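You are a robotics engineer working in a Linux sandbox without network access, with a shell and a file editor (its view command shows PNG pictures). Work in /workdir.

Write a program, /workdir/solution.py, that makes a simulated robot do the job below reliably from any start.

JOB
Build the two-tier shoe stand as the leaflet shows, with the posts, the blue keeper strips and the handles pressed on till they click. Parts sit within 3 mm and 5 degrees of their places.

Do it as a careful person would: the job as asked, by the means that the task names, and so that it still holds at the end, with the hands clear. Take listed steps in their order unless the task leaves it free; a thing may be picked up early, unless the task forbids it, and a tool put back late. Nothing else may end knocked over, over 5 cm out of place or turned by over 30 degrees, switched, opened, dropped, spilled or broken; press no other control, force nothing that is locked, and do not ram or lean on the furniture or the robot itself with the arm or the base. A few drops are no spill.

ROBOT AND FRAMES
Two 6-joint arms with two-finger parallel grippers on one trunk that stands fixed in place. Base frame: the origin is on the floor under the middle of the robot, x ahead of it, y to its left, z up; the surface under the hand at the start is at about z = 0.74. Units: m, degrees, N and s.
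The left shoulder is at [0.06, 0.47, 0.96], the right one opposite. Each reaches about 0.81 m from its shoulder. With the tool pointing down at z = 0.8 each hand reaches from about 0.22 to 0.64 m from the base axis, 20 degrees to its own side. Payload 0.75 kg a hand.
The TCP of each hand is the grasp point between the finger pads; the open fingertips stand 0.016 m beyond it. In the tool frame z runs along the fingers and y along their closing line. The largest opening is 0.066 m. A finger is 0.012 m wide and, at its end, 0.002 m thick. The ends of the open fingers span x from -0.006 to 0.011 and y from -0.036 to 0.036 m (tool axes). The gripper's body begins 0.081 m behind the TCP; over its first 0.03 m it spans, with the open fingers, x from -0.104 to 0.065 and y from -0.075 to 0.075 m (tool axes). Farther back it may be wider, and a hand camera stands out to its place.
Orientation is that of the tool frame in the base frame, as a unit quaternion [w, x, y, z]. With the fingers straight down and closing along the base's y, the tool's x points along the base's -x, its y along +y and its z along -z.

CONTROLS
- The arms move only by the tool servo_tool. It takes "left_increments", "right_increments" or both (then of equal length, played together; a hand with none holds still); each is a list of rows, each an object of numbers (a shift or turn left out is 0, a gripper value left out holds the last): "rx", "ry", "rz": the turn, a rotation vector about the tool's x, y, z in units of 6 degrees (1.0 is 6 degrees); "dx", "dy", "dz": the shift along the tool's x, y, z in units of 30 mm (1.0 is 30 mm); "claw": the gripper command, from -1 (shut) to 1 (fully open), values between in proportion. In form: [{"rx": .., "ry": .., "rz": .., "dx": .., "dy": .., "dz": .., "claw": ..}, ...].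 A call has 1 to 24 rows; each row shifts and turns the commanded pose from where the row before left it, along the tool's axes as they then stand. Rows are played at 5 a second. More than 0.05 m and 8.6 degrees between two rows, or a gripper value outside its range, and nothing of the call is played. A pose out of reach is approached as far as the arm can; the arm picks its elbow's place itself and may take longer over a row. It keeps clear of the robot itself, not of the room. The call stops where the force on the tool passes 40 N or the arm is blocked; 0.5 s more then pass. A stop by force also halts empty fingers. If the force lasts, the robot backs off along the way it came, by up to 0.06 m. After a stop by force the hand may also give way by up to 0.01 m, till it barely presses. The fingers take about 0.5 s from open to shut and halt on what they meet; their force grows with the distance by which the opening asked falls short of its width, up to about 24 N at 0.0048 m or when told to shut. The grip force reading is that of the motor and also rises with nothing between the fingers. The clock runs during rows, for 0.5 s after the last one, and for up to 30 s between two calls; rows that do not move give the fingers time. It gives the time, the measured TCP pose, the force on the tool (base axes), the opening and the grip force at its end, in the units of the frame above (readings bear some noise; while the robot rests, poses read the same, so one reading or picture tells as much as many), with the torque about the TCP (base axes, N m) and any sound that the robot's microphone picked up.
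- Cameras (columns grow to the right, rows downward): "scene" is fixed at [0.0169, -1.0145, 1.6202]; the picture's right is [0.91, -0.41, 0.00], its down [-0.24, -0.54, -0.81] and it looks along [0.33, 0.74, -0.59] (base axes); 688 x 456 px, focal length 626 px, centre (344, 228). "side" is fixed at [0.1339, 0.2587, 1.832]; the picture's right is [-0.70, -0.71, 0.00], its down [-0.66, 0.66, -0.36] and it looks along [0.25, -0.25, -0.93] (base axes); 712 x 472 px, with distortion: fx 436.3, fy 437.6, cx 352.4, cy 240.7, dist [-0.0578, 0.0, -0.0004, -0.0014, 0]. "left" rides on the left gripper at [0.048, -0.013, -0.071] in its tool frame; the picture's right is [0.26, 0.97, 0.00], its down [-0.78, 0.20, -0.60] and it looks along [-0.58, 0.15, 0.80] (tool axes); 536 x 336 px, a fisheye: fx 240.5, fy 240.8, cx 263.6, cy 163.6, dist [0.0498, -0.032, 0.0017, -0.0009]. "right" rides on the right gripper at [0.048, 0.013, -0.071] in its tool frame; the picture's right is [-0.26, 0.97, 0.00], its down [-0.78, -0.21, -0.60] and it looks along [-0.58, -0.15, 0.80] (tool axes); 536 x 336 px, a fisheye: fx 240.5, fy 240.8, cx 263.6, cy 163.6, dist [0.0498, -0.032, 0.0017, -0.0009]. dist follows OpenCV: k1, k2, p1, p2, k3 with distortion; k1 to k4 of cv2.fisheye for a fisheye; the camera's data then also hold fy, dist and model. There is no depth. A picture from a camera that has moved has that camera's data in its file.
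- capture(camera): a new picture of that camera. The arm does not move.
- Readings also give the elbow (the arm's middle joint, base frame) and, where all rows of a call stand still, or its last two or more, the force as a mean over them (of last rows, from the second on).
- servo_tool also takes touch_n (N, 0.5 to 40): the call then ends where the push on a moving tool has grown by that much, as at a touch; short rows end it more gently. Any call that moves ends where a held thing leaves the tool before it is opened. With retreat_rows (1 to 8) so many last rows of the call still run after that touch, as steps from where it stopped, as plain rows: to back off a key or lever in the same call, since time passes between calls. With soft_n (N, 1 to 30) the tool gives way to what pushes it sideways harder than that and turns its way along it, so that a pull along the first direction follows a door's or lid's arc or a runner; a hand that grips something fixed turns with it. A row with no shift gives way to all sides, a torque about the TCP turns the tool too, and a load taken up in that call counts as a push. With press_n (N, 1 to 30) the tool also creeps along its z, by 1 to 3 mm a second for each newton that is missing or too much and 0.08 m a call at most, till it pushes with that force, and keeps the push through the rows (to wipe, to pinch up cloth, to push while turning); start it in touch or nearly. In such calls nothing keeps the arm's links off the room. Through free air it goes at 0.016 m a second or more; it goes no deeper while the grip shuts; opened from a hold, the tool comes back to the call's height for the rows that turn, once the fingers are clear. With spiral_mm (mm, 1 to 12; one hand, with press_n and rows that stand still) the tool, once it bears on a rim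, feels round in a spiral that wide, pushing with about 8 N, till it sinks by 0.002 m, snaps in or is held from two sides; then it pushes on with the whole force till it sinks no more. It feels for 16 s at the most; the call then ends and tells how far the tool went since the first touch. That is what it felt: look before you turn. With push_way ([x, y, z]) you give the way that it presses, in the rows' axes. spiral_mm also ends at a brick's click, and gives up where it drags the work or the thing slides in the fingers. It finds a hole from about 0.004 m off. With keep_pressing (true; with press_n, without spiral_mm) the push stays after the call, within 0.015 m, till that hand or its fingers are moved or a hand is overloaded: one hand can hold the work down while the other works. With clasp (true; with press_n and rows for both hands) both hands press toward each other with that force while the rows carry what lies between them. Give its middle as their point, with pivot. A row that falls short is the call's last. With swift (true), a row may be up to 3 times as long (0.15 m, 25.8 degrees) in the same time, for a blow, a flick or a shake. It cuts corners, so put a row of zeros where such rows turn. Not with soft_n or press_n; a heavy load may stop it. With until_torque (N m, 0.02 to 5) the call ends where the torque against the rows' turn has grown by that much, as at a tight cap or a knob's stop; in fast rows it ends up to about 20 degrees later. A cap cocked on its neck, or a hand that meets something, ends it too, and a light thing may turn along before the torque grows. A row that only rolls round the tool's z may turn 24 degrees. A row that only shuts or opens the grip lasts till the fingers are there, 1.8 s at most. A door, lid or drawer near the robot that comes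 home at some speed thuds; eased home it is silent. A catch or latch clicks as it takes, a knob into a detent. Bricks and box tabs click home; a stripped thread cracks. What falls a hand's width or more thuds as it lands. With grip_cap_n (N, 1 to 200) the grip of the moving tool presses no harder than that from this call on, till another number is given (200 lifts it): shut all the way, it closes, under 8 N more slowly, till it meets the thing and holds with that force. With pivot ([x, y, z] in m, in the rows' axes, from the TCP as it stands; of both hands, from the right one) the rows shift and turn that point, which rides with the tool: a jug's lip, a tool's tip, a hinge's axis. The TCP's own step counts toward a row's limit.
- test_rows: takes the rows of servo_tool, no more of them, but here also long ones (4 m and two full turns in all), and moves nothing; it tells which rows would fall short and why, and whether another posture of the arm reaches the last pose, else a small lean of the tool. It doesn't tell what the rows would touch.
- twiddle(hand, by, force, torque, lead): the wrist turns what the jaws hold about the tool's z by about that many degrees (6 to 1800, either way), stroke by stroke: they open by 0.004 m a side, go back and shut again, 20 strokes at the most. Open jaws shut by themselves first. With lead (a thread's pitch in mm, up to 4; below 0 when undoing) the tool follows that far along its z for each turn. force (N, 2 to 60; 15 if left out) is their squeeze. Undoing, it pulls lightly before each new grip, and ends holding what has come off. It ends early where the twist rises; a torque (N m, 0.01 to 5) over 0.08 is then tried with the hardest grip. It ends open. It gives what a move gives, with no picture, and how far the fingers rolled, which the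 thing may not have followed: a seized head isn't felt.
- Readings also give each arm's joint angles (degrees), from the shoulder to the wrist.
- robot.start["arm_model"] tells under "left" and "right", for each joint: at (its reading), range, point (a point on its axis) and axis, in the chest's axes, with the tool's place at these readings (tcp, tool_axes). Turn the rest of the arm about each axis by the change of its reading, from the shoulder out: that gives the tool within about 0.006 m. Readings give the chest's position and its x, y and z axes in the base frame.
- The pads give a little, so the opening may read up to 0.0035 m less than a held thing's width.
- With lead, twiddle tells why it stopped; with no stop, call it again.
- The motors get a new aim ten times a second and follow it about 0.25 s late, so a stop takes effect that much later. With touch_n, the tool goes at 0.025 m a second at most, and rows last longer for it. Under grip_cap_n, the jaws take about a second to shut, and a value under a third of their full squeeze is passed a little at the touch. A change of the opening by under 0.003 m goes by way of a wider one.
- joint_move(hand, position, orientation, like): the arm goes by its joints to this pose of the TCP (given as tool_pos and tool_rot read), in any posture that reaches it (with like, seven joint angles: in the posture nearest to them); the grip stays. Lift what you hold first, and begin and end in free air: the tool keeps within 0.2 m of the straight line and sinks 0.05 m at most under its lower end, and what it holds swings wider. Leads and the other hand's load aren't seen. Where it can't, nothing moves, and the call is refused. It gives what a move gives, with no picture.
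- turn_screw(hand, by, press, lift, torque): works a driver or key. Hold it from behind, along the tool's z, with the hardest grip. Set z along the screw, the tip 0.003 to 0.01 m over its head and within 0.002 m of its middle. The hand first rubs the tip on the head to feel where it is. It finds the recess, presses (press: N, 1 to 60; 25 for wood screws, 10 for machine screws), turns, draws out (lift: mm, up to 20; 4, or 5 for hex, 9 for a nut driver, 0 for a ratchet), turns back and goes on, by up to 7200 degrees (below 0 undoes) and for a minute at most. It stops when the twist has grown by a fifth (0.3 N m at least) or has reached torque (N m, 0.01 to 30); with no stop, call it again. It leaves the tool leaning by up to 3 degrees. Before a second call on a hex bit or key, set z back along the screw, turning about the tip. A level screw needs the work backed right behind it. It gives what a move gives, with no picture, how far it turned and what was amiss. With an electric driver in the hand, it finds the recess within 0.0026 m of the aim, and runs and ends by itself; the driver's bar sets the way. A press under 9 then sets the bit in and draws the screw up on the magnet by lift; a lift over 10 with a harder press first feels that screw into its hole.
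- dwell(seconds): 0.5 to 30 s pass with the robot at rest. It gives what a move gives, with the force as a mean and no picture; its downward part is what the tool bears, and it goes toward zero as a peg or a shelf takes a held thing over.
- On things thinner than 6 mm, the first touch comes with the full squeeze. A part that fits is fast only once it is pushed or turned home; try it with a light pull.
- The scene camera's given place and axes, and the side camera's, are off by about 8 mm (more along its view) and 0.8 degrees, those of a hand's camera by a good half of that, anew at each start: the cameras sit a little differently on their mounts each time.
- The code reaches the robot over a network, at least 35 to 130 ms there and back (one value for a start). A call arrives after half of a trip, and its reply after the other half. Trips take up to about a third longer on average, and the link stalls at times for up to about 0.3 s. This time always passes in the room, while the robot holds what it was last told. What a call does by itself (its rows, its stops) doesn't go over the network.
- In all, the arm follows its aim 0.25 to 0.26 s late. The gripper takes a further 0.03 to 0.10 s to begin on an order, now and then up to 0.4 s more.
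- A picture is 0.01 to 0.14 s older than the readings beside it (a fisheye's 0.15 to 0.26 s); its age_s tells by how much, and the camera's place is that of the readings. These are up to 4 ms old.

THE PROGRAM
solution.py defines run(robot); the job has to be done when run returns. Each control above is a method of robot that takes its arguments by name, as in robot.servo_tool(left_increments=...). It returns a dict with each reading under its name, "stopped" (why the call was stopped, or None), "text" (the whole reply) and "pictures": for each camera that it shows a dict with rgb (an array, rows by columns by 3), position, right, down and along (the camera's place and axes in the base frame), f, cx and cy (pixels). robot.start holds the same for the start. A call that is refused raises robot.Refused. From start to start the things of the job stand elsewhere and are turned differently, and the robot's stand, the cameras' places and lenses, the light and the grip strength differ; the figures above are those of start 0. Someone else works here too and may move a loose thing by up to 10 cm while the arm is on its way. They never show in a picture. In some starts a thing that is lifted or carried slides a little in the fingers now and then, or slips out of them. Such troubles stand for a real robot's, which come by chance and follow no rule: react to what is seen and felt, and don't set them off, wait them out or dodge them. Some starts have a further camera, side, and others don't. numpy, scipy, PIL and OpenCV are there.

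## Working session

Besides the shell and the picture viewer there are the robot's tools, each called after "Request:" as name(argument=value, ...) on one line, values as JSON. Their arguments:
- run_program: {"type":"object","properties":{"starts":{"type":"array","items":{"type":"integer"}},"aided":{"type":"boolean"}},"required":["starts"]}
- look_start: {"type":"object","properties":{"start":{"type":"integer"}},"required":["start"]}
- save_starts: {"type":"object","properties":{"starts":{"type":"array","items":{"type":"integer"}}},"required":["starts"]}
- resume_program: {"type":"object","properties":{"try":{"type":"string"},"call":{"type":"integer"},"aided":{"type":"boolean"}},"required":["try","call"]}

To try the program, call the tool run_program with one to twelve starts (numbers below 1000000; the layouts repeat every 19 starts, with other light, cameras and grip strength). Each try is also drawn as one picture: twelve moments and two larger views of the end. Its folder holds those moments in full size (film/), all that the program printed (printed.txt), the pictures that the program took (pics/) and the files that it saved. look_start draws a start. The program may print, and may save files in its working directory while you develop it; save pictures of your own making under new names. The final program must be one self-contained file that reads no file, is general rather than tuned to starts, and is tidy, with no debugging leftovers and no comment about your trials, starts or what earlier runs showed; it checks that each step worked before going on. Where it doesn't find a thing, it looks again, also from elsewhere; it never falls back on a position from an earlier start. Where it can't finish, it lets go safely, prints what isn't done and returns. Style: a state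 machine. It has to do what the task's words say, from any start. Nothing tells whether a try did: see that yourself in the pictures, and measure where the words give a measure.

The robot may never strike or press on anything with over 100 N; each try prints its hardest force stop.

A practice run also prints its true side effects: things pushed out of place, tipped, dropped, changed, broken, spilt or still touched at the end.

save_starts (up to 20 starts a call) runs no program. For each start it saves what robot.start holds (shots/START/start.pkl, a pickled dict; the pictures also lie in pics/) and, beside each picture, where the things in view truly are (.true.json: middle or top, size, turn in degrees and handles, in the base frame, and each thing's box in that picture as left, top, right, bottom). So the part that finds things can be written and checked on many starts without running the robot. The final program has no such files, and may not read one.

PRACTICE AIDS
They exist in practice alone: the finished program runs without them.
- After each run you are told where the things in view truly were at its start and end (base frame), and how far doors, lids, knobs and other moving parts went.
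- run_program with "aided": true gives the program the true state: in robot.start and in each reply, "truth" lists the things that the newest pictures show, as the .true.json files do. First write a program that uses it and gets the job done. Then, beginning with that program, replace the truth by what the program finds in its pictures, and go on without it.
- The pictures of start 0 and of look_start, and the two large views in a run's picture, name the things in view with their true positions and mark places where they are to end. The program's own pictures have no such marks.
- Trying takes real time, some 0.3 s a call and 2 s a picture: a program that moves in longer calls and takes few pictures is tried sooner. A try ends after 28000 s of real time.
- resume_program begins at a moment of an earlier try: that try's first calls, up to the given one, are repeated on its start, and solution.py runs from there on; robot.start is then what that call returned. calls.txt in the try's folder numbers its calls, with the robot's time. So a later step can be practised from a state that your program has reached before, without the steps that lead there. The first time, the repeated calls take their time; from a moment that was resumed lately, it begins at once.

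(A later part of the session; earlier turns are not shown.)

```bash
cd /workdir; cat src/e_calib.py src/f_find.py src/g_arm.py
```

```text
# --------------------------------------------------------------- calibration

FINGER_EDGES = MM * np.array([[(13.7, 43.9, -8), (8.9, 34.45, 14.5)], [(6.5, 33.13, 15.6), (-1, 33.13, 15.6)],
                              [(-1.3, 33.05, 14), (-14.6, 36.5, -25)]])


class Sightings:
    """What one hand camera has shown of its own open fingers and of the base frame."""

    def __init__(self, model, views):
        self.model, self.lens = model, views[0]
        light = np.median([view.rgb.mean(2) for view in views], axis=0)
        dark = (cv2.resize(light, None, fx=4, fy=4, interpolation=cv2.INTER_CUBIC) < 0.5).astype(np.uint8)
        outside, inside = (cv2.distanceTransform(mask, cv2.DIST_L2, 5) for mask in (1 - dark, dark))
        self.finger_distance = cv2.GaussianBlur((outside - inside).astype(float), (0, 0), 2.8) / 4
        edge = np.vstack([spaced(a, b, 2 * MM) for a, b in FINGER_EDGES])
        self.finger_points = np.vstack([edge, edge * (1, -1, 1)])
        self.joints, self.cameras, self.weights = np.zeros((0, 6)), np.zeros((0, 4, 4)), np.zeros((0, 6, 6))

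    def add(self, view, evidence):
        spread = np.linalg.inv(evidence + np.eye(6)) + np.diag(np.repeat([0.3 * MM, 0.06 * DEG], 3) ** 2)
        self.joints = np.vstack([self.joints, [view.joints]])
        self.cameras = np.vstack([self.cameras, [view.T]])
        self.weights = np.vstack([self.weights, [np.linalg.cholesky(np.linalg.inv(spread)).T]])

    def finger_misses(self, mount):
        pixels = self.lens.project(self.finger_points, mount) * 4 + 1.5
        return map_coordinates(self.finger_distance, pixels.T[::-1], order=1, mode="nearest")

    def rough_errors(self):
        """Errors that shift the camera to where the fingers look about right."""
        shifts = np.array(list(itertools.product(np.arange(-15, 16, 2.5) * MM, repeat=3)))
        costs = [np.minimum(abs(self.finger_misses(shifted(self.model.stated_mount, s))), 8).sum() for s in shifts]
        return np.r_[np.zeros(12), shifts[np.argmin(costs)], 0 * X]

    def misses(self, errors, correction):
        """Groups of weighted misses: one for each finger point and one for each view."""
        model = self.model.with_errors(errors)
        steps = difference(correction @ self.cameras, model.camera(self.joints))
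        return [self.finger_misses(model.mount)[:, None] / 0.7, np.einsum("nij,nj->ni", self.weights, steps)]


def calibrated(all_sightings, frame):
    """The arm models and the frame pose that agree best with the sightings."""
    def unpacked(x):
        return x[3:].reshape(-1, 18) * ArmModel.SPREAD, frame @ flat_pose(*x[:3] * 0.01, z=0)

    def groups(x):
        errors, moved = unpacked(x)
        return [g for seen, e in zip(all_sightings, errors) for g in seen.misses(e, moved @ inverse(frame))]

    def flat(x):
        return np.concatenate([(g * w).ravel() for g, w in zip(groups(x), weights)] + [x[3:]])

    x = np.concatenate([0 * X] + [seen.rough_errors() / ArmModel.SPREAD for seen in all_sightings])
    for width in (300, 30, 10, 4, 4, 4):
        weights = [(1 + (norm(g)[:, None] / width) ** 2) ** -0.5 for g in groups(x)]
        misses = flat(x)
        slopes = np.array([flat(x + step) - misses for step in np.eye(len(x)) * 1e-4]).T / 1e-4
        x = x - np.linalg.lstsq(slopes, misses, rcond=None)[0]
    errors, moved = unpacked(x)
    return [seen.model.with_errors(e) for seen, e in zip(all_sightings, errors)], moved


# ------------------------------------------------------------- finding parts

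CELL = 4 * MM
TABLE_GRID = np.stack(np.meshgrid(np.arange(0.16, 0.84, CELL), np.arange(-0.7, 0.8, CELL), TABLE), axis=-1)[:, :, 0]
IN_REACH = abs(TABLE_GRID[..., 0] - 0.5) < 0.26


def rolled(degrees, axis=X, about=0 * X, height=None):
    """A turn about a point given in mm, which then lies at that height."""
    T = pose(mm(*about), turn(axis * degrees * DEG)) @ pose(-mm(*about))
    return T if height is None else shifted(T, mm(0, 0, height) - mm(*about))


# The ways in which each part may rest, the usual one first: its pose, and the levels (mm) at which to look for it.
RESTS = {
    FRAME: [(pose(), (17,))],
    STRIP: [(pose(), (6,)), (rolled(90, X, (0, 0, 6), 12), (6, 20))],
    BAR: [(pose(), (8,))],
    HANDLE: [(pose(), (12, 55, 85)), (rolled(90, X, (0, 0, 45), 10), (10,))],
    POST: [(pose(mm(0, 0, 6)), (55, 85, 120, 165)), (rolled(90, Y, (0, 0, 90), 9), (9,))],
    ROD: [(pose(mm(0, 0, 17)), (17,)), (pose(mm(0, 0, 5)), (5,))],
}

# Poses of a part that give nearly the same outline.
LOOK_ALIKES = {
    BAR: [rolled(yaw, Z) @ rolled(roll, X, (0, 0, 13)) for roll in (0, 90, 180, 270) for yaw in (0, 180)],
    POST: [pose(), rolled(180, X, (0, 0, 90))],
    STRIP: [rolled(roll, X, (0, 0, STRIP_TOP / 2)) for roll in (0, 90, 180, 270)],
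}


# How far (mm, degrees) a part may be from its first estimate, in its level axes.
RESTING_DOUBT = (4, 2, 0.5), (1, 0.5, 1.5)
STRAY_DOUBT = (6, 3, 3), (15, 3, 3)


def best_views(views, part, count):
    points = apply(part.T, part.shape.hull)
    sizes = [np.mean(sample(view.usable, view.project(points)) / norm(points - view.T[:3, 3]) ** 2) for view in views]
    return [views[k] for k in np.argsort(sizes)[::-1][:count] if sizes[k] > 0]


def level_axes(part):
    """Axes in the middle of a part, with z upward and x under its longest reach."""
    points = apply(part.T, part.shape.hull)
    way = np.linalg.eigh(np.cov(points[:, :2].T))[1][:, 1]
    return pose(points.mean(0), turn(Z * np.arctan2(way[1], way[0])))


def overlaps(part, others):
    points = apply(part.T, part.shape.hull)
    return any(np.mean(cKDTree(apply(other.T, other.shape.skin)).query(points)[0] < 5 * MM) > 0.3 for other in others)


class Verdict:
    """What a fit says of a part: whether it is surely there, or surely not."""

    def __init__(self, fit, part):
        count, share = fit.support(part)
        self.merit = fit.merit(part)
        self.there = count > 60 and share > (0.5 if part.shape is POST else 0.6) and self.merit > 0.25 * count
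        self.gone = fit.in_sight(part) > 60 and share < 0.4
        trace("stock", part.shape.name, np.round(part.T[:3, 3] / MM), count, round(share, 2), round(self.merit))


def refit(part, views, scene, millimetres, degrees):
    """Fits a part near its pose to those of the views that show it best."""
    views = best_views(views, part, 5)
    cameras, prior = [view.T for view in views], Prior(part, millimetres, degrees, axes=level_axes(part))
    seek(prior, views, scene + [part])
    fit = Fit([(view, part) for view in views], [prior] + [Prior(view, 0.7, 0.1) for view in views], scene, reach=2)
    verdict = Verdict(fit, part)
    for view, camera in zip(views, cameras):
        view.T = camera
    return verdict


class Survey:
    """Maps of the table, level by level, that tell where all views see a part's colour."""

    def __init__(self, views, known=()):
        self.views, self.known, self.maps = views, list(known), {}
        self.unexplained = [view.usable * (1 - view.cover(known)) for view in views]

    def level(self, colour, height):
        key = colour, round(height / MM)
        if key not in self.maps:
            votes, voters = 0.1, 0.2
            for view, mask in zip(self.views, self.unexplained):
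                pixels = view.project(TABLE_GRID + Z * height)
                votes = votes + sample(view.likeness(colour) * mask, pixels)
                voters = voters + sample(mask, pixels)
            self.maps[key] = np.float32(votes / voters) ** 2
        return self.maps[key]

    def matches(self, shape, rest, heights, count):
        """The best scores and poses for a shape that rests in that way."""
        half = int(norm(apply(rest, shape.hull)[:, :2]).max() / CELL) + 5
        side = np.arange(-2 * half, 2 * half + 1) * CELL / 2
        plane = np.stack(np.meshgrid(side, side, 0.0), axis=-1).reshape(-1, 3)
        cuts = np.float32([shape.contains(apply(inverse(rest), plane + Z * h)).reshape(len(side), -1) for h in heights])
        rims = np.float32([cv2.dilate(cut, np.ones((11, 11))) - cv2.dilate(cut, np.ones((3, 3))) for cut in cuts])
        kernels = [4 * cv2.GaussianBlur(kernel, (3, 3), 0) for kernel in cuts / cuts.sum() - rims / rims.sum()]
        yaws = np.arange(0, 2 * np.pi, 1.6 / (half - 4))
        best, best_yaw = np.full(TABLE_GRID.shape[:2], -1.0), np.zeros(TABLE_GRID.shape[:2])
        for yaw in yaws:
            warp = cv2.getRotationMatrix2D((2 * half, 2 * half), -yaw / DEG, 1)
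            score = sum(cv2.filter2D(self.level(shape.colour, h), -1, cv2.warpAffine(k, warp, k.shape)[::2, ::2],
                                     borderType=cv2.BORDER_REPLICATE) for h, k in zip(heights, kernels))
            best_yaw[score > best] = yaw
            best = np.maximum(best, score)
        peaks = np.argwhere((best == cv2.dilate(best, np.ones((9, 9)))) & (best > 0.2) & IN_REACH)
        peaks = sorted(map(tuple, peaks), key=lambda cell: -best[cell])[:count]
        return [(best[cell], flat_pose(*TABLE_GRID[cell][:2], best_yaw[cell]) @ rest) for cell in peaks]

    def strays(self, shape):
        """Scores and poses, raised and tilted in any way, in which a shape explains colour that no known part does."""
        grid, votes, voters = TABLE_GRID + np.arange(1, 54)[:, None, None, None] * CELL * Z, 0, 1
        for view, unexplained in zip(self.views, self.unexplained):
            like = view.likeness(shape.colour)
            fresh = view.usable * (1 - view.cover([part for part in self.known if part.shape.colour == shape.colour]))
            pixels = view.project(grid)
            votes = votes + sample(like * fresh - (1 - like) * unexplained, pixels)
            voters = voters + sample(view.usable, pixels)
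        volume = votes / voters * IN_REACH
        core, spots = thinned(shape.flesh, 12 * MM), grid[volume >= min(0.25, volume.max())]

        def scores(poses):
            places = (apply_each(poses, core) - grid[0, 0, 0]) / CELL
            return map_coordinates(volume, np.moveaxis(places, -1, 0)[::-1], order=1, cval=-0.5).mean(-1)

        anchors = RANDOM.choice(spots, 60000)
        poses = scattered(len(anchors), 0, (180, 15, 180)) @ pose(rot=RESTS[shape][-1][0][:3, :3])
        poses[:, :3, 3] = anchors - np.einsum("nij,nj->ni", poses[:, :3, :3], RANDOM.choice(core, len(anchors)))
        poses, middle = poses[np.argsort(-scores(poses))[:100]], pose(core.mean(0))
        for _ in range(12):
            changes = scattered(100, 20 * RANDOM.random((100, 3)) ** 3, 15 * RANDOM.random((100, 3)) ** 3)
            trials = poses[:, None] @ middle @ np.vstack([[pose()], changes]) @ inverse(middle)
            poses = trials[np.arange(len(poses)), scores(trials).argmax(1)]
        poses = poses[np.argsort(-scores(poses))]
        places = (poses @ middle)[:, :3, 3]
        poses = poses[~np.tril(norm(places[:, None] - places) < 15 * MM, -1).any(1)][:5]
        return [match for match in zip(scores(poses), poses) if match[0] > 0.1]

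    def confirmed(self, shape, T, doubt):
        """The part, fitted to the pictures' edges near that pose, or None if they don't show it."""
        parts = [Part(shape, T @ twin) for twin in LOOK_ALIKES.get(shape, [pose()])]
        verdicts = {part: refit(part, self.views, self.known, *doubt) for part in parts}
        part = max(parts, key=lambda part: verdicts[part].merit)
        return part if verdicts[part].there else None

    def find(self, shape, count, matches, doubt):
        """Up to count parts of a shape that are not known yet, from a list of scores and poses."""
        found = []
        for _, T in sorted(matches, key=lambda match: -match[0]):
            if len(found) < count and not overlaps(Part(shape, T), self.known):
                trace("score", round(_, 2))
                part = self.confirmed(shape, T, doubt)
                if part and not overlaps(part, self.known):
                    found.append(part)
                    self.known.append(part)
        return found

    def find_resting(self, shape, count, rests):
        matches = [match for rest, heights in rests for match in self.matches(shape, rest, mm(*heights), 3 * count + 3)]
        return self.find(shape, count, matches, RESTING_DOUBT)


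def frame_fit(view, frame, millimetres, degrees):
    """Fits a camera's pose to the frame; None if the picture doesn't confirm it."""
    fit = Fit([(view, frame)], [Prior(view, millimetres, degrees)])
    count, share = fit.support()
    return fit if count > 150 and share > 0.62 else None


def calibrate(models, all_views):
    """Finds the base frame in both arms' views; gives the corrected arm models and the frame, or None."""
    frame = Part(FRAME, pose())
    models, _ = calibrated([Sightings(model, views) for model, views in zip(models, all_views)], frame.T)
    all_sightings = [Sightings(model, views) for model, views in zip(models, all_views)]
    for seen, views in zip(all_sightings, all_views):
        finds = []
        for view in views:
            view.T = seen.model.camera(view.joints)
            for _, T in Survey([view]).matches(FRAME, pose(), mm(17), 1):
                T = T if T[0, 0] > 0 else T @ rolled(180, Z)
                fit = frame_fit(view, Part(FRAME, T), 8, 1.5)
                finds += [(np.prod(fit.support()), view, T, fit)] if fit else []
            if len(finds) == 3:
                break
        if not finds:
            return None
        _, view, T, fit = max(finds, key=lambda find: find[0])
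        if seen is all_sightings[0]:
            frame.T = T
        view.T = frame.T @ inverse(T) @ view.T
        seen.add(view, fit.evidence)
    for millimetres, degrees in ((8, 1.5), (5, 0.7)):
        models, frame.T = calibrated(all_sightings, frame.T)
        all_sightings = [Sightings(model, views) for model, views in zip(models, all_views)]
        for seen, views in zip(all_sightings, all_views):
            for view in views:
                view.T = seen.model.camera(view.joints)
                fit = frame_fit(view, frame, millimetres, degrees)
                if fit:
                    seen.add(view, fit.evidence)
    trace("sightings", [len(seen.joints) for seen in all_sightings])
    if min(len(seen.joints) for seen in all_sightings) < 4:
        return None
    models, frame.T = calibrated(all_sightings, frame.T)
    return models, frame


# ------------------------------------------------------------------ the arms

OPEN = 0.066
GIVE = np.array([0.2, 0.2, 0.18, 0.5, 0.5, 0.5]) * DEG  # how far each joint yields to one newton metre
JOINT_LEVERS = np.array([0.45, 0.45, 0.35, 0.15, 0.2, 0.1])  # about how far a radian of each joint moves the hand
PAD_X = 3.5 * MM  # the middle of the finger pads, across the tool


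class Setback(Exception):
    """A step that did not work."""


def hand_spheres(opening):
    """Centres and radii of spheres that fill the hand; each radius includes the room that this bit needs."""
    finger = mm((1.5, 1.5, 13.5, 2.2), (6, 1.5, 13.5, 2.2), (-1, 3, 6, 3.5), (7.5, 3, 6, 3.5), (-3, 5, -4, 6),
                (8.5, 5, -4, 6), (-5, 9, -17, 10), (9, 9, -17, 10), (-8, 13, -35, 15), (14, 13, -35, 16),
                (-10, 16, -58, 20), (16, 16, -58, 22))
    finger[:, 1] += opening / 2
    body = [(0, y, -98, 28) for y in (-58, -30, 30, 58)] + [(46, y, -85, 28) for y in (-13, 13)]
    body += [(0, 0, z, 48) for z in (-115, -155, -200)] + [(-50, 0, -135, 28)]
    body += [(-80, y, -122, 36) for y in (-14, 14)]
    return np.vstack([finger, finger * (1, -1, 1, 1), mm(*body)])


def joint_lag(q, way):
    """How far friction and weight keep each joint from its aim after it has moved that way."""
    upper, fore = UPPER_ARM * np.sin(q[1] + ELBOW_CRANK), FOREARM * np.sin(q[1] + q[2])
    rising = (-0.13, 1.23 * upper + 1.29 * fore - 0.6, -0.32 * fore - 0.17, -0.12, -0.27, -0.14)
    falling = (0.13, 4.7 * upper + 1.42 * fore + 0.76, 0.22 * fore + 0.34, 0.12, 0.27, 0.14)
    sag = np.where(way > 0, (0, 0.56, 0.57, 2, 0.9, 0), (0, 1.05, 1.25, 2, 1.35, 0))
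    return DEG * (np.where(way > 0, rising, falling) - sag * jacobian(q)[2])


class Arm:
    """One arm: its readings, its calibrated model, its camera and what it holds."""

    def __init__(self, robot, side, readings):
        self.robot, self.side, self.readings = robot, side, readings
        self.sign = 1 if side == "left" else -1
        self.shoulder = np.array(readings["chest position"]) + (0.06, 0.47 * self.sign, 0)
        self.lens = View(robot.capture(camera=side)["pictures"][side])
        self.model = ArmModel(self.shoulder, inverse(self.stated_pose()) @ self.lens.T)
        self.library = posture_library(self)
        self.aim, self.way = self.joints(), np.ones(6)
        self.opening = OPEN
        self.table_colour = self.clear_sight = None
        self.load = self.grasp = None

    def read(self, name):
        return np.array(self.readings[f"{self.side}_{name}"])

    def stated_pose(self):
        return pose(self.read("tool_pos"), Rotation.from_quat(np.roll(self.read("tool_rot"), -1)).as_matrix())

    def joints(self):
        """The joint angles, refined by the finer reading of the tool's pose."""
        q = self.read("joint angles")[[0, 1, 3, 4, 5, 6]] * np.where([1, 0, 0, 1, 0, 1], -self.sign, 1) * DEG
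        weights = np.repeat([7.0, 0.8], 3)
        miss = difference(self.stated_pose(), forward(self.shoulder, q)[0]) * weights
        slopes = jacobian(q) * weights[:, None]
        return q + np.linalg.solve(slopes.T @ slopes + np.eye(6), slopes.T @ miss)

    @property
    def T(self):
        return self.model.tool(self.joints())

    def spheres(self, q, opening=None):
        """Centres and radii of spheres that fill the hand and the arm in an array of postures."""
        hand = hand_spheres(self.opening if opening is None else opening)
        T, elbow = forward(0 * X, q + self.model.offsets)
        shares = np.linspace(0, 0.85, 7)[:, None]
        elbow, wrist = elbow[..., None, :], apply_each(T, -HAND * Z[None])
        centres = np.concatenate([apply_each(T, hand[:, :3]), elbow + shares * (wrist - elbow)], axis=-2)
        return apply(self.model.foot, centres), np.r_[hand[:, 3], np.full(len(shares), 0.05)]

    def bulk(self, q):
        """The same spheres, and more for the load."""
        centres, radii = self.spheres(q)
        hull = apply(inverse(self.grasp), self.load.shape.hull) if self.load else np.zeros((0, 3))
        centres = np.concatenate([centres, apply_each(self.model.tool(q), hull)], axis=-2)
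        return centres, np.r_[radii, np.full(len(hull), 3 * MM)]

    def hold(self, part):
        """Notes that the part, as it now stands, is fast in this hand."""
        self.load, self.grasp = part, inverse(part.T) @ self.T

    def _note(self, reply):
        self.readings.update(reply)
        for heard in re.findall(r"heard: (.*)", reply.get("text", "")):
            self.readings["sounds"] += re.findall(r"snap|click|pop", heard)
            trace("heard", heard)
        if self.load:
            self.load.T = self.T @ inverse(self.grasp)
        if reply.get("stopped"):
            self.aim = self.joints()
            raise Setback(f"the {self.side} arm was {reply['stopped']}")

    def look(self):
        view = View(self.robot.capture(camera=self.side)["pictures"][self.side], self.table_colour, self.joints())
        self.model.foot = self.model.calibrated_foot
        view.T = self.model.camera(view.joints)
        self._note({})
        return view

    def trust(self, view):
        """Corrects the model, for postures near this one, by the camera's fitted pose."""
        self.model.foot = view.T @ inverse(self.model.camera(view.joints)) @ self.model.foot
        if self.load:
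            self.hold(self.load)

    def learn_camera(self, views):
        """Learns the table's colour and the open fingers' outline from many views."""
        colours = np.array([view.table_colour for view in views])
        self.table_colour = np.median(colours / colours[:, 1:2], axis=0) * np.median(colours[:, 1])
        for view in views:
            view.balance(self.table_colour)
        clear = np.median([view.usable for view in views], axis=0)
        self.clear_sight = ramp(cv2.blur(clear, (61, 61), borderType=cv2.BORDER_CONSTANT), 0.7, 1)
        self.lens.usable = cv2.erode(clear, np.ones((21, 21)), borderValue=0)

    def posture(self, x, y, z, heading, lean, roll):
        """The joint angles for a pose that is given for the left arm and mirrored for the right."""
        axes = tool_axes(-self.sign * heading * DEG, lean * DEG, -self.sign * roll * DEG)
        return self.model.joints(pose((x, y * self.sign, z), axes))

    def restate_aim(self):
        """Gives the aim as an absolute pose, so that errors of the relative steps don't pile up."""
        T = forward(self.shoulder, self.aim)[0]
        quaternion = np.roll(Rotation.from_matrix(T[:3, :3]).as_quat(), 1)
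        try:
            self._note(self.robot.joint_move(hand=self.side, position=T[:3, 3].tolist(),
                                             orientation=quaternion.tolist()))
        except self.robot.Refused:
            self._note(self.robot.dwell(seconds=0.5))

    def play(self, aims, opening=None):
        """Sends the motors through these joint aims, one a row."""
        poses = forward(self.shoulder, np.vstack([self.aim, aims]))[0]
        rows = []
        for step in inverse(poses[:-1]) @ poses[1:]:
            shift, spun = step[:3, 3] / 0.03, turn_vector(step[:3, :3]) / (6 * DEG)
            count = int(max(norm(shift), norm(spun)) / 1.4) + 1
            rows += [np.r_[turn(-spun * 6 * DEG * k / count) @ shift, spun] / count for k in range(count)]
        rows = [dict(zip(("dx", "dy", "dz", "rx", "ry", "rz"), row.tolist())) for row in rows]
        if opening is not None:
            rows[0]["claw"], self.opening = 2 * opening / OPEN - 1, opening
        self.aim = np.array(aims[-1])
        for first in range(0, len(rows), 24):
            self._note(self.robot.servo_tool(**{f"{self.side}_increments": rows[first:first + 24]}))

    def follow(self, postures):
        """Goes through the postures, one a row, leading each joint by its expected lag."""
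        aims, last = [], self.joints()
        for q in postures:
            moved = abs(q - last) > 0.04 * DEG
            self.way, last = np.where(moved, np.sign(q - last), self.way), np.where(moved, q, last)
            aims.append(q - joint_lag(q, self.way))
        self.play(aims)

    def sweep(self, route, clearance=lambda postures: np.ones(len(postures))):
        """Goes straight in the joints from posture to posture, slowing at the corners and where room is short."""
        postures, shares = [], np.linspace(0, 1, 41)
        for a, b in zip([self.joints()] + route, route):
            rows = max(abs(b - a).max() / (7 * DEG), norm((b - a) * JOINT_LEVERS) / 0.035, 0.1)
            pace = 0.15 + 0.85 * ramp(clearance(a + np.outer(shares[1:], b - a)), 0, 35 * MM)
            clock = np.r_[0, np.cumsum(np.diff(shares) * rows / pace)]
            count = int(clock[-1]) + 1
            ticks = np.r_[0.5:count, count] / count * clock[-1]
            postures += list(a + np.outer(np.interp(ticks, clock, shares), b - a))
        self.follow(postures)
        self.restate_aim()

    def line(self, goal, step=10 * MM):
        """Moves the tool straight to a pose, slowing toward the end."""
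        start = self.T
        change = difference(goal, start)
        count = int(max(norm(change[:3]) / step, norm(change[3:]) / (4 * DEG))) + 3
        shares = 1 - np.linspace(1, 0, count + 1)[1:] ** 1.8
        self.follow(self.model.joints(np.array([nudged(start, change * share) for share in shares])))

    def lower(self, goal, step=3 * MM):
        """Steps over a pose that lies nearly straight below, and goes slowly down to it."""
        height = max(self.T[2, 3] - goal[2, 3], 0)
        heights = np.linspace(height, 0, int(height / step) + 3)[1:]
        self.follow(self.model.joints(np.array([shifted(goal, h * Z) for h in heights])))

    def press(self, goal, newtons):
        """Leads the joints beyond a pose so that the tool presses straight down there."""
        q = self.model.joints(goal)
        torques = -newtons * jacobian(q)[2]
        self.way = np.where(abs(torques) > 0.3, np.sign(torques), self.way)
        self.play(np.linspace(self.aim, q - joint_lag(q, self.way) + GIVE * torques, 4)[1:])

    def set_opening(self, opening):
        """Opens or shuts the fingers, with the arm eased so that it pushes no way."""
        q = self.joints()
        self.play([q - (joint_lag(q, self.way) + joint_lag(q, -self.way)) / 2] * 3, opening)
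        self.opening = max(opening, float(self.read("grip_width")))
```

```bash
cd /workdir; cat src/h_kit.py src/i_plan.py
```

```text
# ------------------------------------------------- grasps and the leaflet

NEVER = np.inf


def fan(site, closing, approach, depth, width, leans, cost=0.0):
    """Grasps of one site that lean about the closing line, with the camera on either side."""
    grasps = []
    for lean, sign in itertools.product(leans, (1, -1)):
        along = turn(closing * lean * DEG) @ approach
        axes = np.array([np.cross(sign * closing, along), sign * closing, along]).T
        grasps.append((pose(site - axes @ (PAD_X, 0, depth * MM), axes), width * MM, cost + (lean / 60) ** 2))
    return grasps


class Handling:
    """How a kind of part is gripped, which turns leave it the same, and how it goes into its place."""

    def __init__(self, fans, twins, pegs, travel, snaps=False):
        grasps, self.twins = [], np.array(twins)
        for grasp in itertools.chain(*fans):
            if all(abs(self.twins @ grasp[0] - other[0]).max((1, 2)).min() > 1e-6 for other in grasps):
                grasps.append(grasp)
        self.grasps, self.widths, self.fitting_costs = map(np.array, zip(*grasps))
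        self.all_grasps = self.twins[:, None] @ self.grasps
        self.opening = self.widths.max() + 14 * MM
        self.pegs, self.travel, self.snaps = mm(*pegs), travel * MM, snaps

    def twin_near(self, T, wanted):
        twins = T @ self.twins
        return twins[np.argmin(norm(difference(twins, wanted)))]


def leans(most):
    return range(-most, most + 1, 15)


HALF_TURNS = [pose(), rolled(180, Z)]
HANDLING = {
    ROD: Handling([fan(mm(x, 0, 0), Y, -Z, 8, 10, leans(45), x / 12) for x in (0, 30, 70)],
                  [half @ rolled(spun) for half in HALF_TURNS for spun in range(0, 360, 15)],
                  [(-HALF_WIDTH, 0, 0), (HALF_WIDTH, 0, 0)], BAR_TOP - POCKET_FLOOR),
    STRIP: Handling([fan(mm(x, 0, 8), Y, -Z, 11, 24, leans(60), x / 10) for x in (0, 18, 36, 58)]
                    + [fan(mm(45, 4, 6.3), Z, -Y, 8, STRIP_TOP, (-30, 0, 30), NEVER)],
                    HALF_TURNS, [(x, 0, 0) for x in PINS], PIN_TOP - BAR_TOP, snaps=True),
    POST: Handling([fan(mm(0, 0, z), Y, unit(X - Z), 5, width, leans(30), cost)
                    for z, width, cost in ((85, 17.4, 0.5), (120, 17.4, 0), (170, 11.8, 2))],
                   [rolled(spun, Z) for spun in range(0, 360, 20)], [(0, 0, 0)], POST_FOOT, snaps=True),
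    BAR: Handling([fan(mm(x, 0, 13), Y, -Z, 8, 24, leans(60), (x / 25) ** 2) for x in (-70, -36, 0, 36, 70)]
                  + [fan(mm(x, y, z), closing, approach, 9, width, (-30, 0, 30), NEVER) for x in (-68, 0, 68)
                     for y, z, closing, approach, width in ((0, 7, Y, Z, 24), (4, 11, Z, -Y, 20), (-4, 11, Z, Y, 20))],
                  [pose()], [(x, 0, 0) for x in ENDS], POST_TOP - POST_SHOULDER),
    HANDLE: Handling([fan(arch(angle * DEG), Y, -Z, 6, 15.4, leans(60), (90 - angle) / 5) for angle in (90, 75, 60, 35)]
                     + [fan(arch(90 * DEG), *apply(rolled(aside), [Y, -Z]), 6, 15.4, leans(45), aside / 20)
                        for aside in (20, 40)]
                     + [fan(arch(angle * DEG), unit(arch(angle * DEG) * (1, 1, 1.2)), turn(X * aside * DEG) @ -Z,
                            10, 15.4, (-30, 0, 30), NEVER) for angle in (90, 45) for aside in (90, -90)],
                     HALF_TURNS, [(x, 0, 0) for x in ENDS], POST_TOP - POST_SHOULDER - RING_TOP, snaps=True),
}


class Slot:
    """A part's place on the frame, the slots that bear its pegs, and the part once it sits there."""

    def __init__(self, name, shape, x=0, y=0, z=0, yaw=0, bases=()):
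        self.name, self.shape, self.bases = name, shape, bases
        self.place = pose(mm(x, y, z), turn(Z * yaw * DEG))
        self.part = None

    def seat(self, frame):
        """Where the part is to sit, going by where its bases really are."""
        pegs = HANDLING[self.shape].pegs
        drawn = apply(frame.T @ self.place, pegs)
        real = np.array([apply(base.part.T @ inverse(base.place) @ self.place, peg) for base, peg in zip(self.bases, pegs)])
        swing = np.cross(unit(drawn[-1] - drawn[0]), unit(real[-1] - real[0]))
        return nudged(frame.T @ self.place, np.r_[(real - drawn).mean(0), swing])


def leaflet_slots():
    """The frame's own slot and all the others, in the leaflet's order."""
    sides = {"right": -HALF_WIDTH, "left": HALF_WIDTH}
    ends = {"far": HALF_DEPTH, "near": -HALF_DEPTH}

    def tier(name, z, bars):
        rods = [Slot(f"{name} rod {k + 1}", ROD, x, 0, z + POCKET_FLOOR + ROD_RADIUS, 90, bars)
                for k, x in enumerate(POCKETS[::-1])]
        return rods + [Slot(f"{name} {side} keeper strip", STRIP, 0, y, z + BAR_TOP, 0, (bar, bar))
                       for (side, y), bar in zip(sides.items(), bars)]

    base = Slot("base frame", FRAME)
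    posts = {(end, side): Slot(f"{end} {side} post", POST, x, y, UPPER_TIER - POST_SHOULDER, 0, (base,))
             for end, x in ends.items() for side, y in reversed(sides.items())}
    pairs = {side: (posts["near", side], posts["far", side]) for side in sides}
    bars = [Slot("right side bar", BAR, 0, -HALF_WIDTH, UPPER_TIER, 180, pairs["right"][::-1]),
            Slot("left side bar", BAR, 0, HALF_WIDTH, UPPER_TIER, 0, pairs["left"])]
    handles = [Slot(f"{side} handle", HANDLE, 0, y, UPPER_TIER + RING_TOP, 0, pairs[side])
               for side, y in reversed(sides.items())]
    return [base, *tier("lower", LOWER_TIER, (base, base)), *posts.values(), *bars[::-1],
            *tier("upper", UPPER_TIER, bars), *handles]


# ------------------------------------------------------------------ planning

STAND_OFF = 55 * MM  # from this far back an empty hand comes to a grasp
LIFT = 45 * MM
HOVER = 25 * MM
MARGIN = 20 * MM
HANDOVER_COST = 6


def backed(T, distance=STAND_OFF):
    return T @ pose(-distance * Z)


def gaps(first, second):
    """The least gap between two sets of spheres, each given as centres and radii."""
    (a, a_radii), (b, b_radii) = first, second
    squares = (a * a).sum(-1)[..., None] + (b * b).sum(-1)[..., None, :] - 2 * a @ np.swapaxes(b, -1, -2)
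    return (np.sqrt(abs(squares)) - a_radii[:, None] - b_radii).min((-1, -2))


def cells(points):
    return (points[..., :2] - TABLE_GRID[0, 0, :2]) / CELL


def footprint(parts):
    return np.int32(cells(np.vstack([apply(part.T, part.shape.skin) for part in parts])).round())


class Site:
    """What stays put: the bare table between the holders, and the leaflet behind the frame's first place."""

    def __init__(self, frame, parts, wood):
        self.T = frame.T
        self.bare = cv2.fillConvexPoly(np.zeros(wood.shape, np.uint8), cv2.convexHull(footprint(parts)), 1) * ~wood

    def resting_places(self, shape, parts):
        """Poses in which a shape can lie on the table among the parts, and the gaps that it leaves."""
        bare = self.bare.copy()
        bare.flat[np.ravel_multi_index(footprint(parts).T[::-1], bare.shape, mode="clip")] = 0
        spare = cv2.distanceTransform(bare, cv2.DIST_L2, 5) * CELL
        lying = RESTS[shape][shape in (POST, ROD)][0]
        spots = np.array([pose(spot) for spot in TABLE_GRID[::4, ::4][bare[::4, ::4] > 0]])
        places = np.concatenate([spots @ rolled(yaw, Z) @ lying for yaw in range(0, 360, 10)])
        gap = sample(spare, cells(apply_each(places, shape.hull))).min(1)
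        return places[gap > 10 * MM], gap[gap > 10 * MM]


class Room:
    """The table, the leaflet, the robot's own platform and some parts, as things to keep clear of."""

    def __init__(self, parts, site):
        self.tree = cKDTree(np.vstack([-Z] + [apply(part.T, part.shape.skin) for part in parts]))
        self.parts, self.site = parts, site

    def distance(self, points):
        x, y, z = np.moveaxis(apply(inverse(self.site.T), points), -1, 0)
        leaflet = np.max([0.135 + 0.3 * z - x, 0.15 * (abs(y) - 0.2), z - 0.32], axis=0)
        parts = self.tree.query(points, eps=0.02, distance_upper_bound=0.09)[0]
        platform = np.maximum(points[..., 0] - 0.19, points[..., 2] - 0.84)
        return np.min([parts, leaflet, platform, points[..., 2] - TABLE], axis=0)

    def clearances(self, spheres):
        """The gap to each sphere, of whose radius a fifth is only there to spare."""
        return self.distance(spheres[0]) - 0.8 * spheres[1]

    def clearance(self, spheres):
        return self.clearances(spheres).min(-1)


def strain(q):
    """A cost that grows as a posture nears the joints' limits."""
    spare = np.minimum(q - JOINT_LOW, JOINT_HIGH - q)
    return np.where(within_range(q), np.sum(ramp(spare, 20 * DEG, 0) ** 2, axis=-1) + 0.3 * q[..., 3] ** 2, NEVER)


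def pose_costs(arm, room, poses, opening, costs=0):
    """Adds to the costs what it takes to hold the hand in each of the tool poses."""
    q = arm.model.joints(poses)
    costs = costs + strain(q) / 4
    usable = costs < NEVER
    spheres = arm.spheres(q[usable], opening)
    ease = (room.clearances(spheres) / (4 * MM + 0.4 * spheres[1])).min(-1)
    costs[usable] += np.where(ease > 0, 4 * ramp(ease, 1, 0) ** 2, NEVER)
    return costs


def stand_offs(arm, room, poses, opening, costs=0):
    """For each grasp, the better of the stand-offs behind and above it, and the costs with that way added."""
    behind = pose_costs(arm, room, backed(poses, STAND_OFF / 3), opening, costs)
    behind = pose_costs(arm, room, backed(poses), OPEN, behind)
    above = pose_costs(arm, room, shifted(poses, STAND_OFF / 3 * Z), opening, costs + 1)
    above = pose_costs(arm, room, shifted(poses, STAND_OFF * Z), OPEN, above)
    return np.where((above < behind)[..., None, None], shifted(poses, STAND_OFF * Z), backed(poses)), np.minimum(above, behind)


def grasp_costs(arm, room, poses, opening, lift):
    """For each tool pose, the cost of coming to it with open fingers and of going straight up from it."""
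    costs = pose_costs(arm, room, shifted(poses, lift * Z), opening, pose_costs(arm, room, poses, opening))
    return stand_offs(arm, room, poses, opening, costs)[1]


class Stage:
    """A hand at a tool pose with one of a part's grasps."""

    def __init__(self, arm, T, grasp, part=None):
        self.arm, self.T, self.grasp, self.part = arm, T, grasp, part


class Meeting:
    """The best poses in which two hands can hold a part together, for each pair of its grasps."""

    def __init__(self, arms, room, shape):
        handling, self.arms = HANDLING[shape], arms
        yaws = (0,) if shape is POST else range(0, 360, 30)
        rolls = (0,) if shape in (POST, ROD) else range(0, 360, 45)
        middle = pose(-shape.hull.mean(0))
        places = [pose((room.site.T[0, 3] - back, 0, z)) @ rolled(yaw, Z) @ rolled(roll) @ middle
                  for back, z in ((0.14, 0.90), (0.18, 0.96), (0.14, 1.04)) for yaw in yaws for roll in rolls]
        self.poses = np.array(places)[:, None, None] @ handling.all_grasps
        self.costs = []
        for arm in arms:
            postures = arm.model.joints(np.array([self.poses, backed(self.poses)]))
            costs = strain(postures).mean(0) + 3 * (self.poses[..., 2, 3] - 0.9)
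            costs[room.distance(apply_each(np.array(places), shape.hull)).min(1) < MARGIN] = NEVER
            usable = costs < NEVER
            costs[usable] += np.where(room.clearance(arm.spheres(postures[:, usable], OPEN)).min(0) > MARGIN, 0, NEVER)
            self.costs.append(np.float32(costs))
        hand = np.float32(hand_spheres(handling.opening))
        centres, radii = np.float32(apply_each(handling.all_grasps, hand[:, :3])), hand[:, 3]
        gap = np.array([gaps((own, radii), (centres, radii)) for own in centres[0]])
        self.crowding = np.float32(np.where(gap > 15 * MM, 2 * ramp(gap, 45 * MM, 15 * MM), NEVER))
        between = (inverse(handling.twins)[:, None] @ handling.twins)[:, :, None]
        self.relative = abs(between - handling.twins).max((3, 4)).argmin(2)
        self.table = np.array([self._choices(k).min((0, 1, 2)) for k in range(len(handling.grasps))])

    def _choices(self, first_grasp):
        """Costs by place, the first hand's twin, the second hand's twin and its grasp."""
        first, second = self.costs
        return first[:, :, first_grasp, None, None] + second[:, None] + self.crowding[first_grasp][self.relative]

    def costs_from(self, giver):
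        return self.table if giver is self.arms[0] else self.table.T

    def stages(self, giver, given, taken):
        order = 1 if giver is self.arms[0] else -1
        grasps = (given, taken)[::order]
        choices = self._choices(grasps[0])[..., grasps[1]]
        place, *twins = np.unravel_index(choices.argmin(), choices.shape)
        return [Stage(arm, self.poses[place, twin, k], k) for arm, twin, k in zip(self.arms, twins, grasps)][::order]


def cheapest_stages(arm, room, parts, lift, whim, extra_costs=0):
    """For each grasp: its least cost on any of the parts, and the stage that has it; whim adds chance to the costs."""
    handling = HANDLING[parts[0].shape]
    poses = np.concatenate([part.T @ handling.all_grasps for part in parts])
    costs = grasp_costs(arm, room, poses, handling.opening, lift) + whim * RANDOM.random(poses.shape[:2])
    costs += np.repeat(extra_costs + whim * RANDOM.random(len(parts)), len(handling.twins))[:, None]
    return [(costs[best, k], [Stage(arm, poses[best, k], k, parts[best // len(handling.twins)])])
            for k, best in enumerate(costs.argmin(0))]


def picking_stages(arm, room, parts, frame, whim=0):
    """The ways to pick up one of the parts; those go first that the stand would hem in or the other arm can't reach."""
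    places = np.array([part.T[:3, 3] for part in parts])
    apart = cKDTree(apply(frame.T, FRAME.hull)).query(places)[0]
    extra = 40 * np.minimum(apart, 0.16) - 8 * arm.sign * places[:, 1]
    return cheapest_stages(arm, room, parts, LIFT, whim, extra - extra.min())


def cheapest(ways):
    return min(ways, key=lambda way: way[0])


def plan_transfer(arms, room, shape, beginnings, seat, whim):
    """The cheapest stages that bring a part to its seat, with up to three handovers; None if there are none."""
    handling, meeting, ways, best = HANDLING[shape], None, beginnings, (NEVER, None)
    seated = [Part(shape, seat)]
    built = Room(room.parts + seated, room.site)
    endings = {arm: cheapest_stages(arm, built, seated, handling.travel + HOVER, whim) for arm in arms}
    for handovers in range(4):
        for arm in arms:
            for (cost, stages), (last_cost, last), fitting in zip(ways[arm], endings[arm], handling.fitting_costs):
                best = cheapest([best, (cost + last_cost + fitting, stages + last)])
        if best[0] <= min(cost for arm in arms for cost, _ in ways[arm]) + HANDOVER_COST:
            break
        meeting, earlier, ways = meeting or Meeting(arms, room, shape), ways, {}
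        for giver, taker in (arms, arms[::-1]):
            costs = np.array([[cost] for cost, _ in earlier[giver]]) + meeting.costs_from(giver) + HANDOVER_COST
            ways[taker] = [(costs[given, taken], earlier[giver][given][1] + [(giver, given, taken)])
                           for taken, given in enumerate(costs.argmin(0))]
    trace("plan cost", round(best[0], 2))
    if best[1] is None:
        return None
    first, *handovers, last = best[1]
    return [first] + [stage for handover in handovers for stage in meeting.stages(*handover)] + [last]


def posture_library(arm):
    """Many easy postures with the hand over the table."""
    low, high = (0.2, -0.15, 0.8, -1.2, -0.3, -np.pi), (0.7, 0.6, 1.25, 1.2, 1.3, np.pi)
    x, y, z, aside, lean, roll = np.random.default_rng(0).uniform(low, high, (60000, 6)).T
    poses = np.tile(pose(), (len(x), 1, 1))
    poses[:, :3, 3] = np.c_[x, y * arm.sign, z]
    poses[:, :3, :3] = tool_axes(np.arctan2(y * arm.sign - arm.shoulder[1], x - arm.shoulder[0]) + aside, lean, roll)
    postures = backward(arm.shoulder, poses)
    return postures[strain(postures) < 0.9]


def shortest_route(nodes, open_between):
    """A short chain of postures from the first node to the second, or None."""
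    length = norm((nodes[:, None] - nodes) * JOINT_LEVERS) + 0.05
    cost, routes = np.full(length.shape, NEVER), {0: []}
    cost[0, 1:] = length[0, 1:]
    for _ in range(2500):
        a, b = np.unravel_index(np.argmin(cost + 1.3 * length[1]), cost.shape)
        if cost[a, b] == NEVER or 1 in routes:
            break
        if open_between(nodes[a], nodes[b]):
            routes[b] = routes[a] + [nodes[b]]
            cost[b] = cost[a, b] + length[b]
            cost[:, list(routes)] = NEVER
        cost[a, b] = NEVER
    trace("route", len(nodes), _, len(routes.get(1, ())))
    return routes.get(1)


def plan_route(arm, goal, clearance):
    """Postures between which the arm can go straight in its joints to the goal; None if there is no way."""
    ends = np.array([arm.joints(), goal])
    if clearance(ends)[1] < -4 * MM or not within_range(goal, -3 * DEG):
        return None
    tools, lanes = arm.model.tool(ends), [ends]
    for tool, least in zip(tools, np.minimum(clearance(ends) - 2 * MM, 2 * MM)):
        for way in (Z, -tool[:3, 2]):
            lane = arm.model.joints(np.array([shifted(tool, way * far) for far in np.arange(0.02, 0.27, 0.02)]))
            lanes.append(lane[np.cumprod(within_range(lane) & (clearance(lane) > least)) > 0])
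    lanes = np.vstack(lanes)
    lane_clearance = clearance(lanes)

    def free(postures):
        """Less than the usual margin will do only on the straight lanes that lead out from the ends."""
        apart = norm((postures[:, None] - lanes) * JOINT_LEVERS)
        return clearance(postures) > np.minimum((lane_clearance - 3 * MM + 0.15 * apart).min(1), MARGIN)

    def open_between(a, b):
        postures = spaced(a * JOINT_LEVERS, b * JOINT_LEVERS, 10 * MM) / JOINT_LEVERS
        return free(postures[len(postures) % 5 // 2::5]).all() and free(postures).all()

    exits = arm.model.joints(np.concatenate([shifted(backed(tools, back), Z * up)
                                             for back in (0, 0.05, 0.1) for up in np.arange(0, 0.29, 0.04)]))
    blends = np.random.default_rng(0).choice(len(exits), (2, 60))
    detours = np.vstack([exits[blends].mean(0), np.c_[exits[blends[0], :5], exits[blends[1], 5]], arm.library[:120]])
    for nodes in (exits, np.vstack([exits, detours])):
        route = shortest_route(np.vstack([ends, nodes[within_range(nodes) & free(nodes)]]), open_between)
        if route:
            return route
    return None


def in_the_open(eye, points, spheres):
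    """Whether the sight line to each point passes clear of the spheres."""
    centres, radii = spheres
    rays = unit(points - eye)
    along = np.clip(rays @ (centres - eye).T, 50 * MM, norm(points - eye)[:, None] - 10 * MM)
    return (norm(eye + along[..., None] * rays[:, None] - centres) > radii).all(1)


def landmarks(stand):
    return [part for part in stand if part.shape in (FRAME, POST, BAR)]


def insight(arm, q, part, stand, hand):
    """What a picture from that posture would tell about a held part's pose on the stand, as an inverse covariance."""
    arm.lens.T = arm.model.camera(q)

    def evidence(seen):
        edges = Edges(arm.lens, seen, [part] + stand)
        slopes = edges.linearised()[1] @ lever(seen.T[:3, 3] - part.T[:3, 3])
        weight = edges.size * edges.sureness ** 2 * in_the_open(arm.lens.T[:3, 3], apply(seen.T, edges.point), hand)
        return 0.1 * slopes.T * weight @ slopes

    own = evidence(part)
    bearings = sum(map(evidence, landmarks(stand))) + Prior(part, 1.5, 0.3).weight
    return own - own @ np.linalg.solve(own + bearings, own)


def plan_viewpoint(arm, worker, seat, stand, clearance, shunned):
    """The posture from which the arm's camera adds most to what the working hand sees of its load over the seat."""
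    part, hand = worker.load, worker.spheres(worker.joints())
    handling, postures = HANDLING[part.shape], np.vstack([[arm.joints()], arm.library])
    cameras = arm.model.camera(postures)
    pegs = apply_each(np.array([part.T, shifted(seat, handling.travel * Z)]), handling.pegs)
    local = apply_each(inverse(cameras)[:, None], pegs)
    promise = sample(arm.clear_sight, arm.lens.project(local, pose())) * ramp(norm(local), 0.34, 0.18)
    promise = promise.min(1).max(1) * ramp(cameras[:, 2, 3] - pegs[1, 0, 2], 0.04, 0.08)
    for eye in shunned:
        promise *= ramp(norm(cameras[:, :3, 3] - eye), 0.03, 0.1)
    likely = np.argsort(-promise * np.r_[1, RANDOM.random(len(arm.library))])[:700]
    likely = likely[(promise[likely] > 0) & (clearance(postures[likely]) > 1.5 * MARGIN)]
    likely = [k for k in likely if in_the_open(cameras[k, :3, 3], pegs[1], hand).any()][:100]
    known = insight(worker, worker.joints(), part, stand, hand) + Prior(part, 3, 3).weight
    slopes = np.vstack([lever(peg - part.T[:3, 3])[:3] * [[1], [1], [0.3]] for peg in pegs[0]])

    def cost(q):
        doubt = slopes @ np.linalg.solve(known + insight(arm, q, part, stand, hand), slopes.T)
        return np.sqrt(np.trace(doubt)) * (1 + 0.3 * norm((q - postures[0]) * JOINT_LEVERS))
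    return min(postures[likely], key=cost, default=None)


def sight_of(arm, cameras, points):
    """How well the arm's camera would see each point from each of these poses, from 0 to 1."""
    local = apply_each(inverse(cameras), points)
    steepness = (cameras[..., 2, 3, None] - points[:, 2]) / norm(local)
    return sample(arm.clear_sight, arm.lens.project(local, pose())) * ramp(norm(local), 0.6, 0.3) * ramp(steepness, 0.3, 0.7)


def plan_lookout(arm, points, interest, eyes, clearance):
    """The worth and the posture of the best view of the points that is not taken from near the earlier eyes."""
    postures = RANDOM.choice(arm.library, 2500)
    postures = postures[clearance(postures) > 2 * MARGIN]
    cameras = arm.model.camera(postures)
    worth = sight_of(arm, cameras, points) @ interest / (1 + norm((postures - arm.joints()) * JOINT_LEVERS))
    for eye in eyes:
        worth *= ramp(norm(cameras[:, :3, 3] - eye), 0.04, 0.16)
    return worth.max(), postures[worth.argmax()]
```

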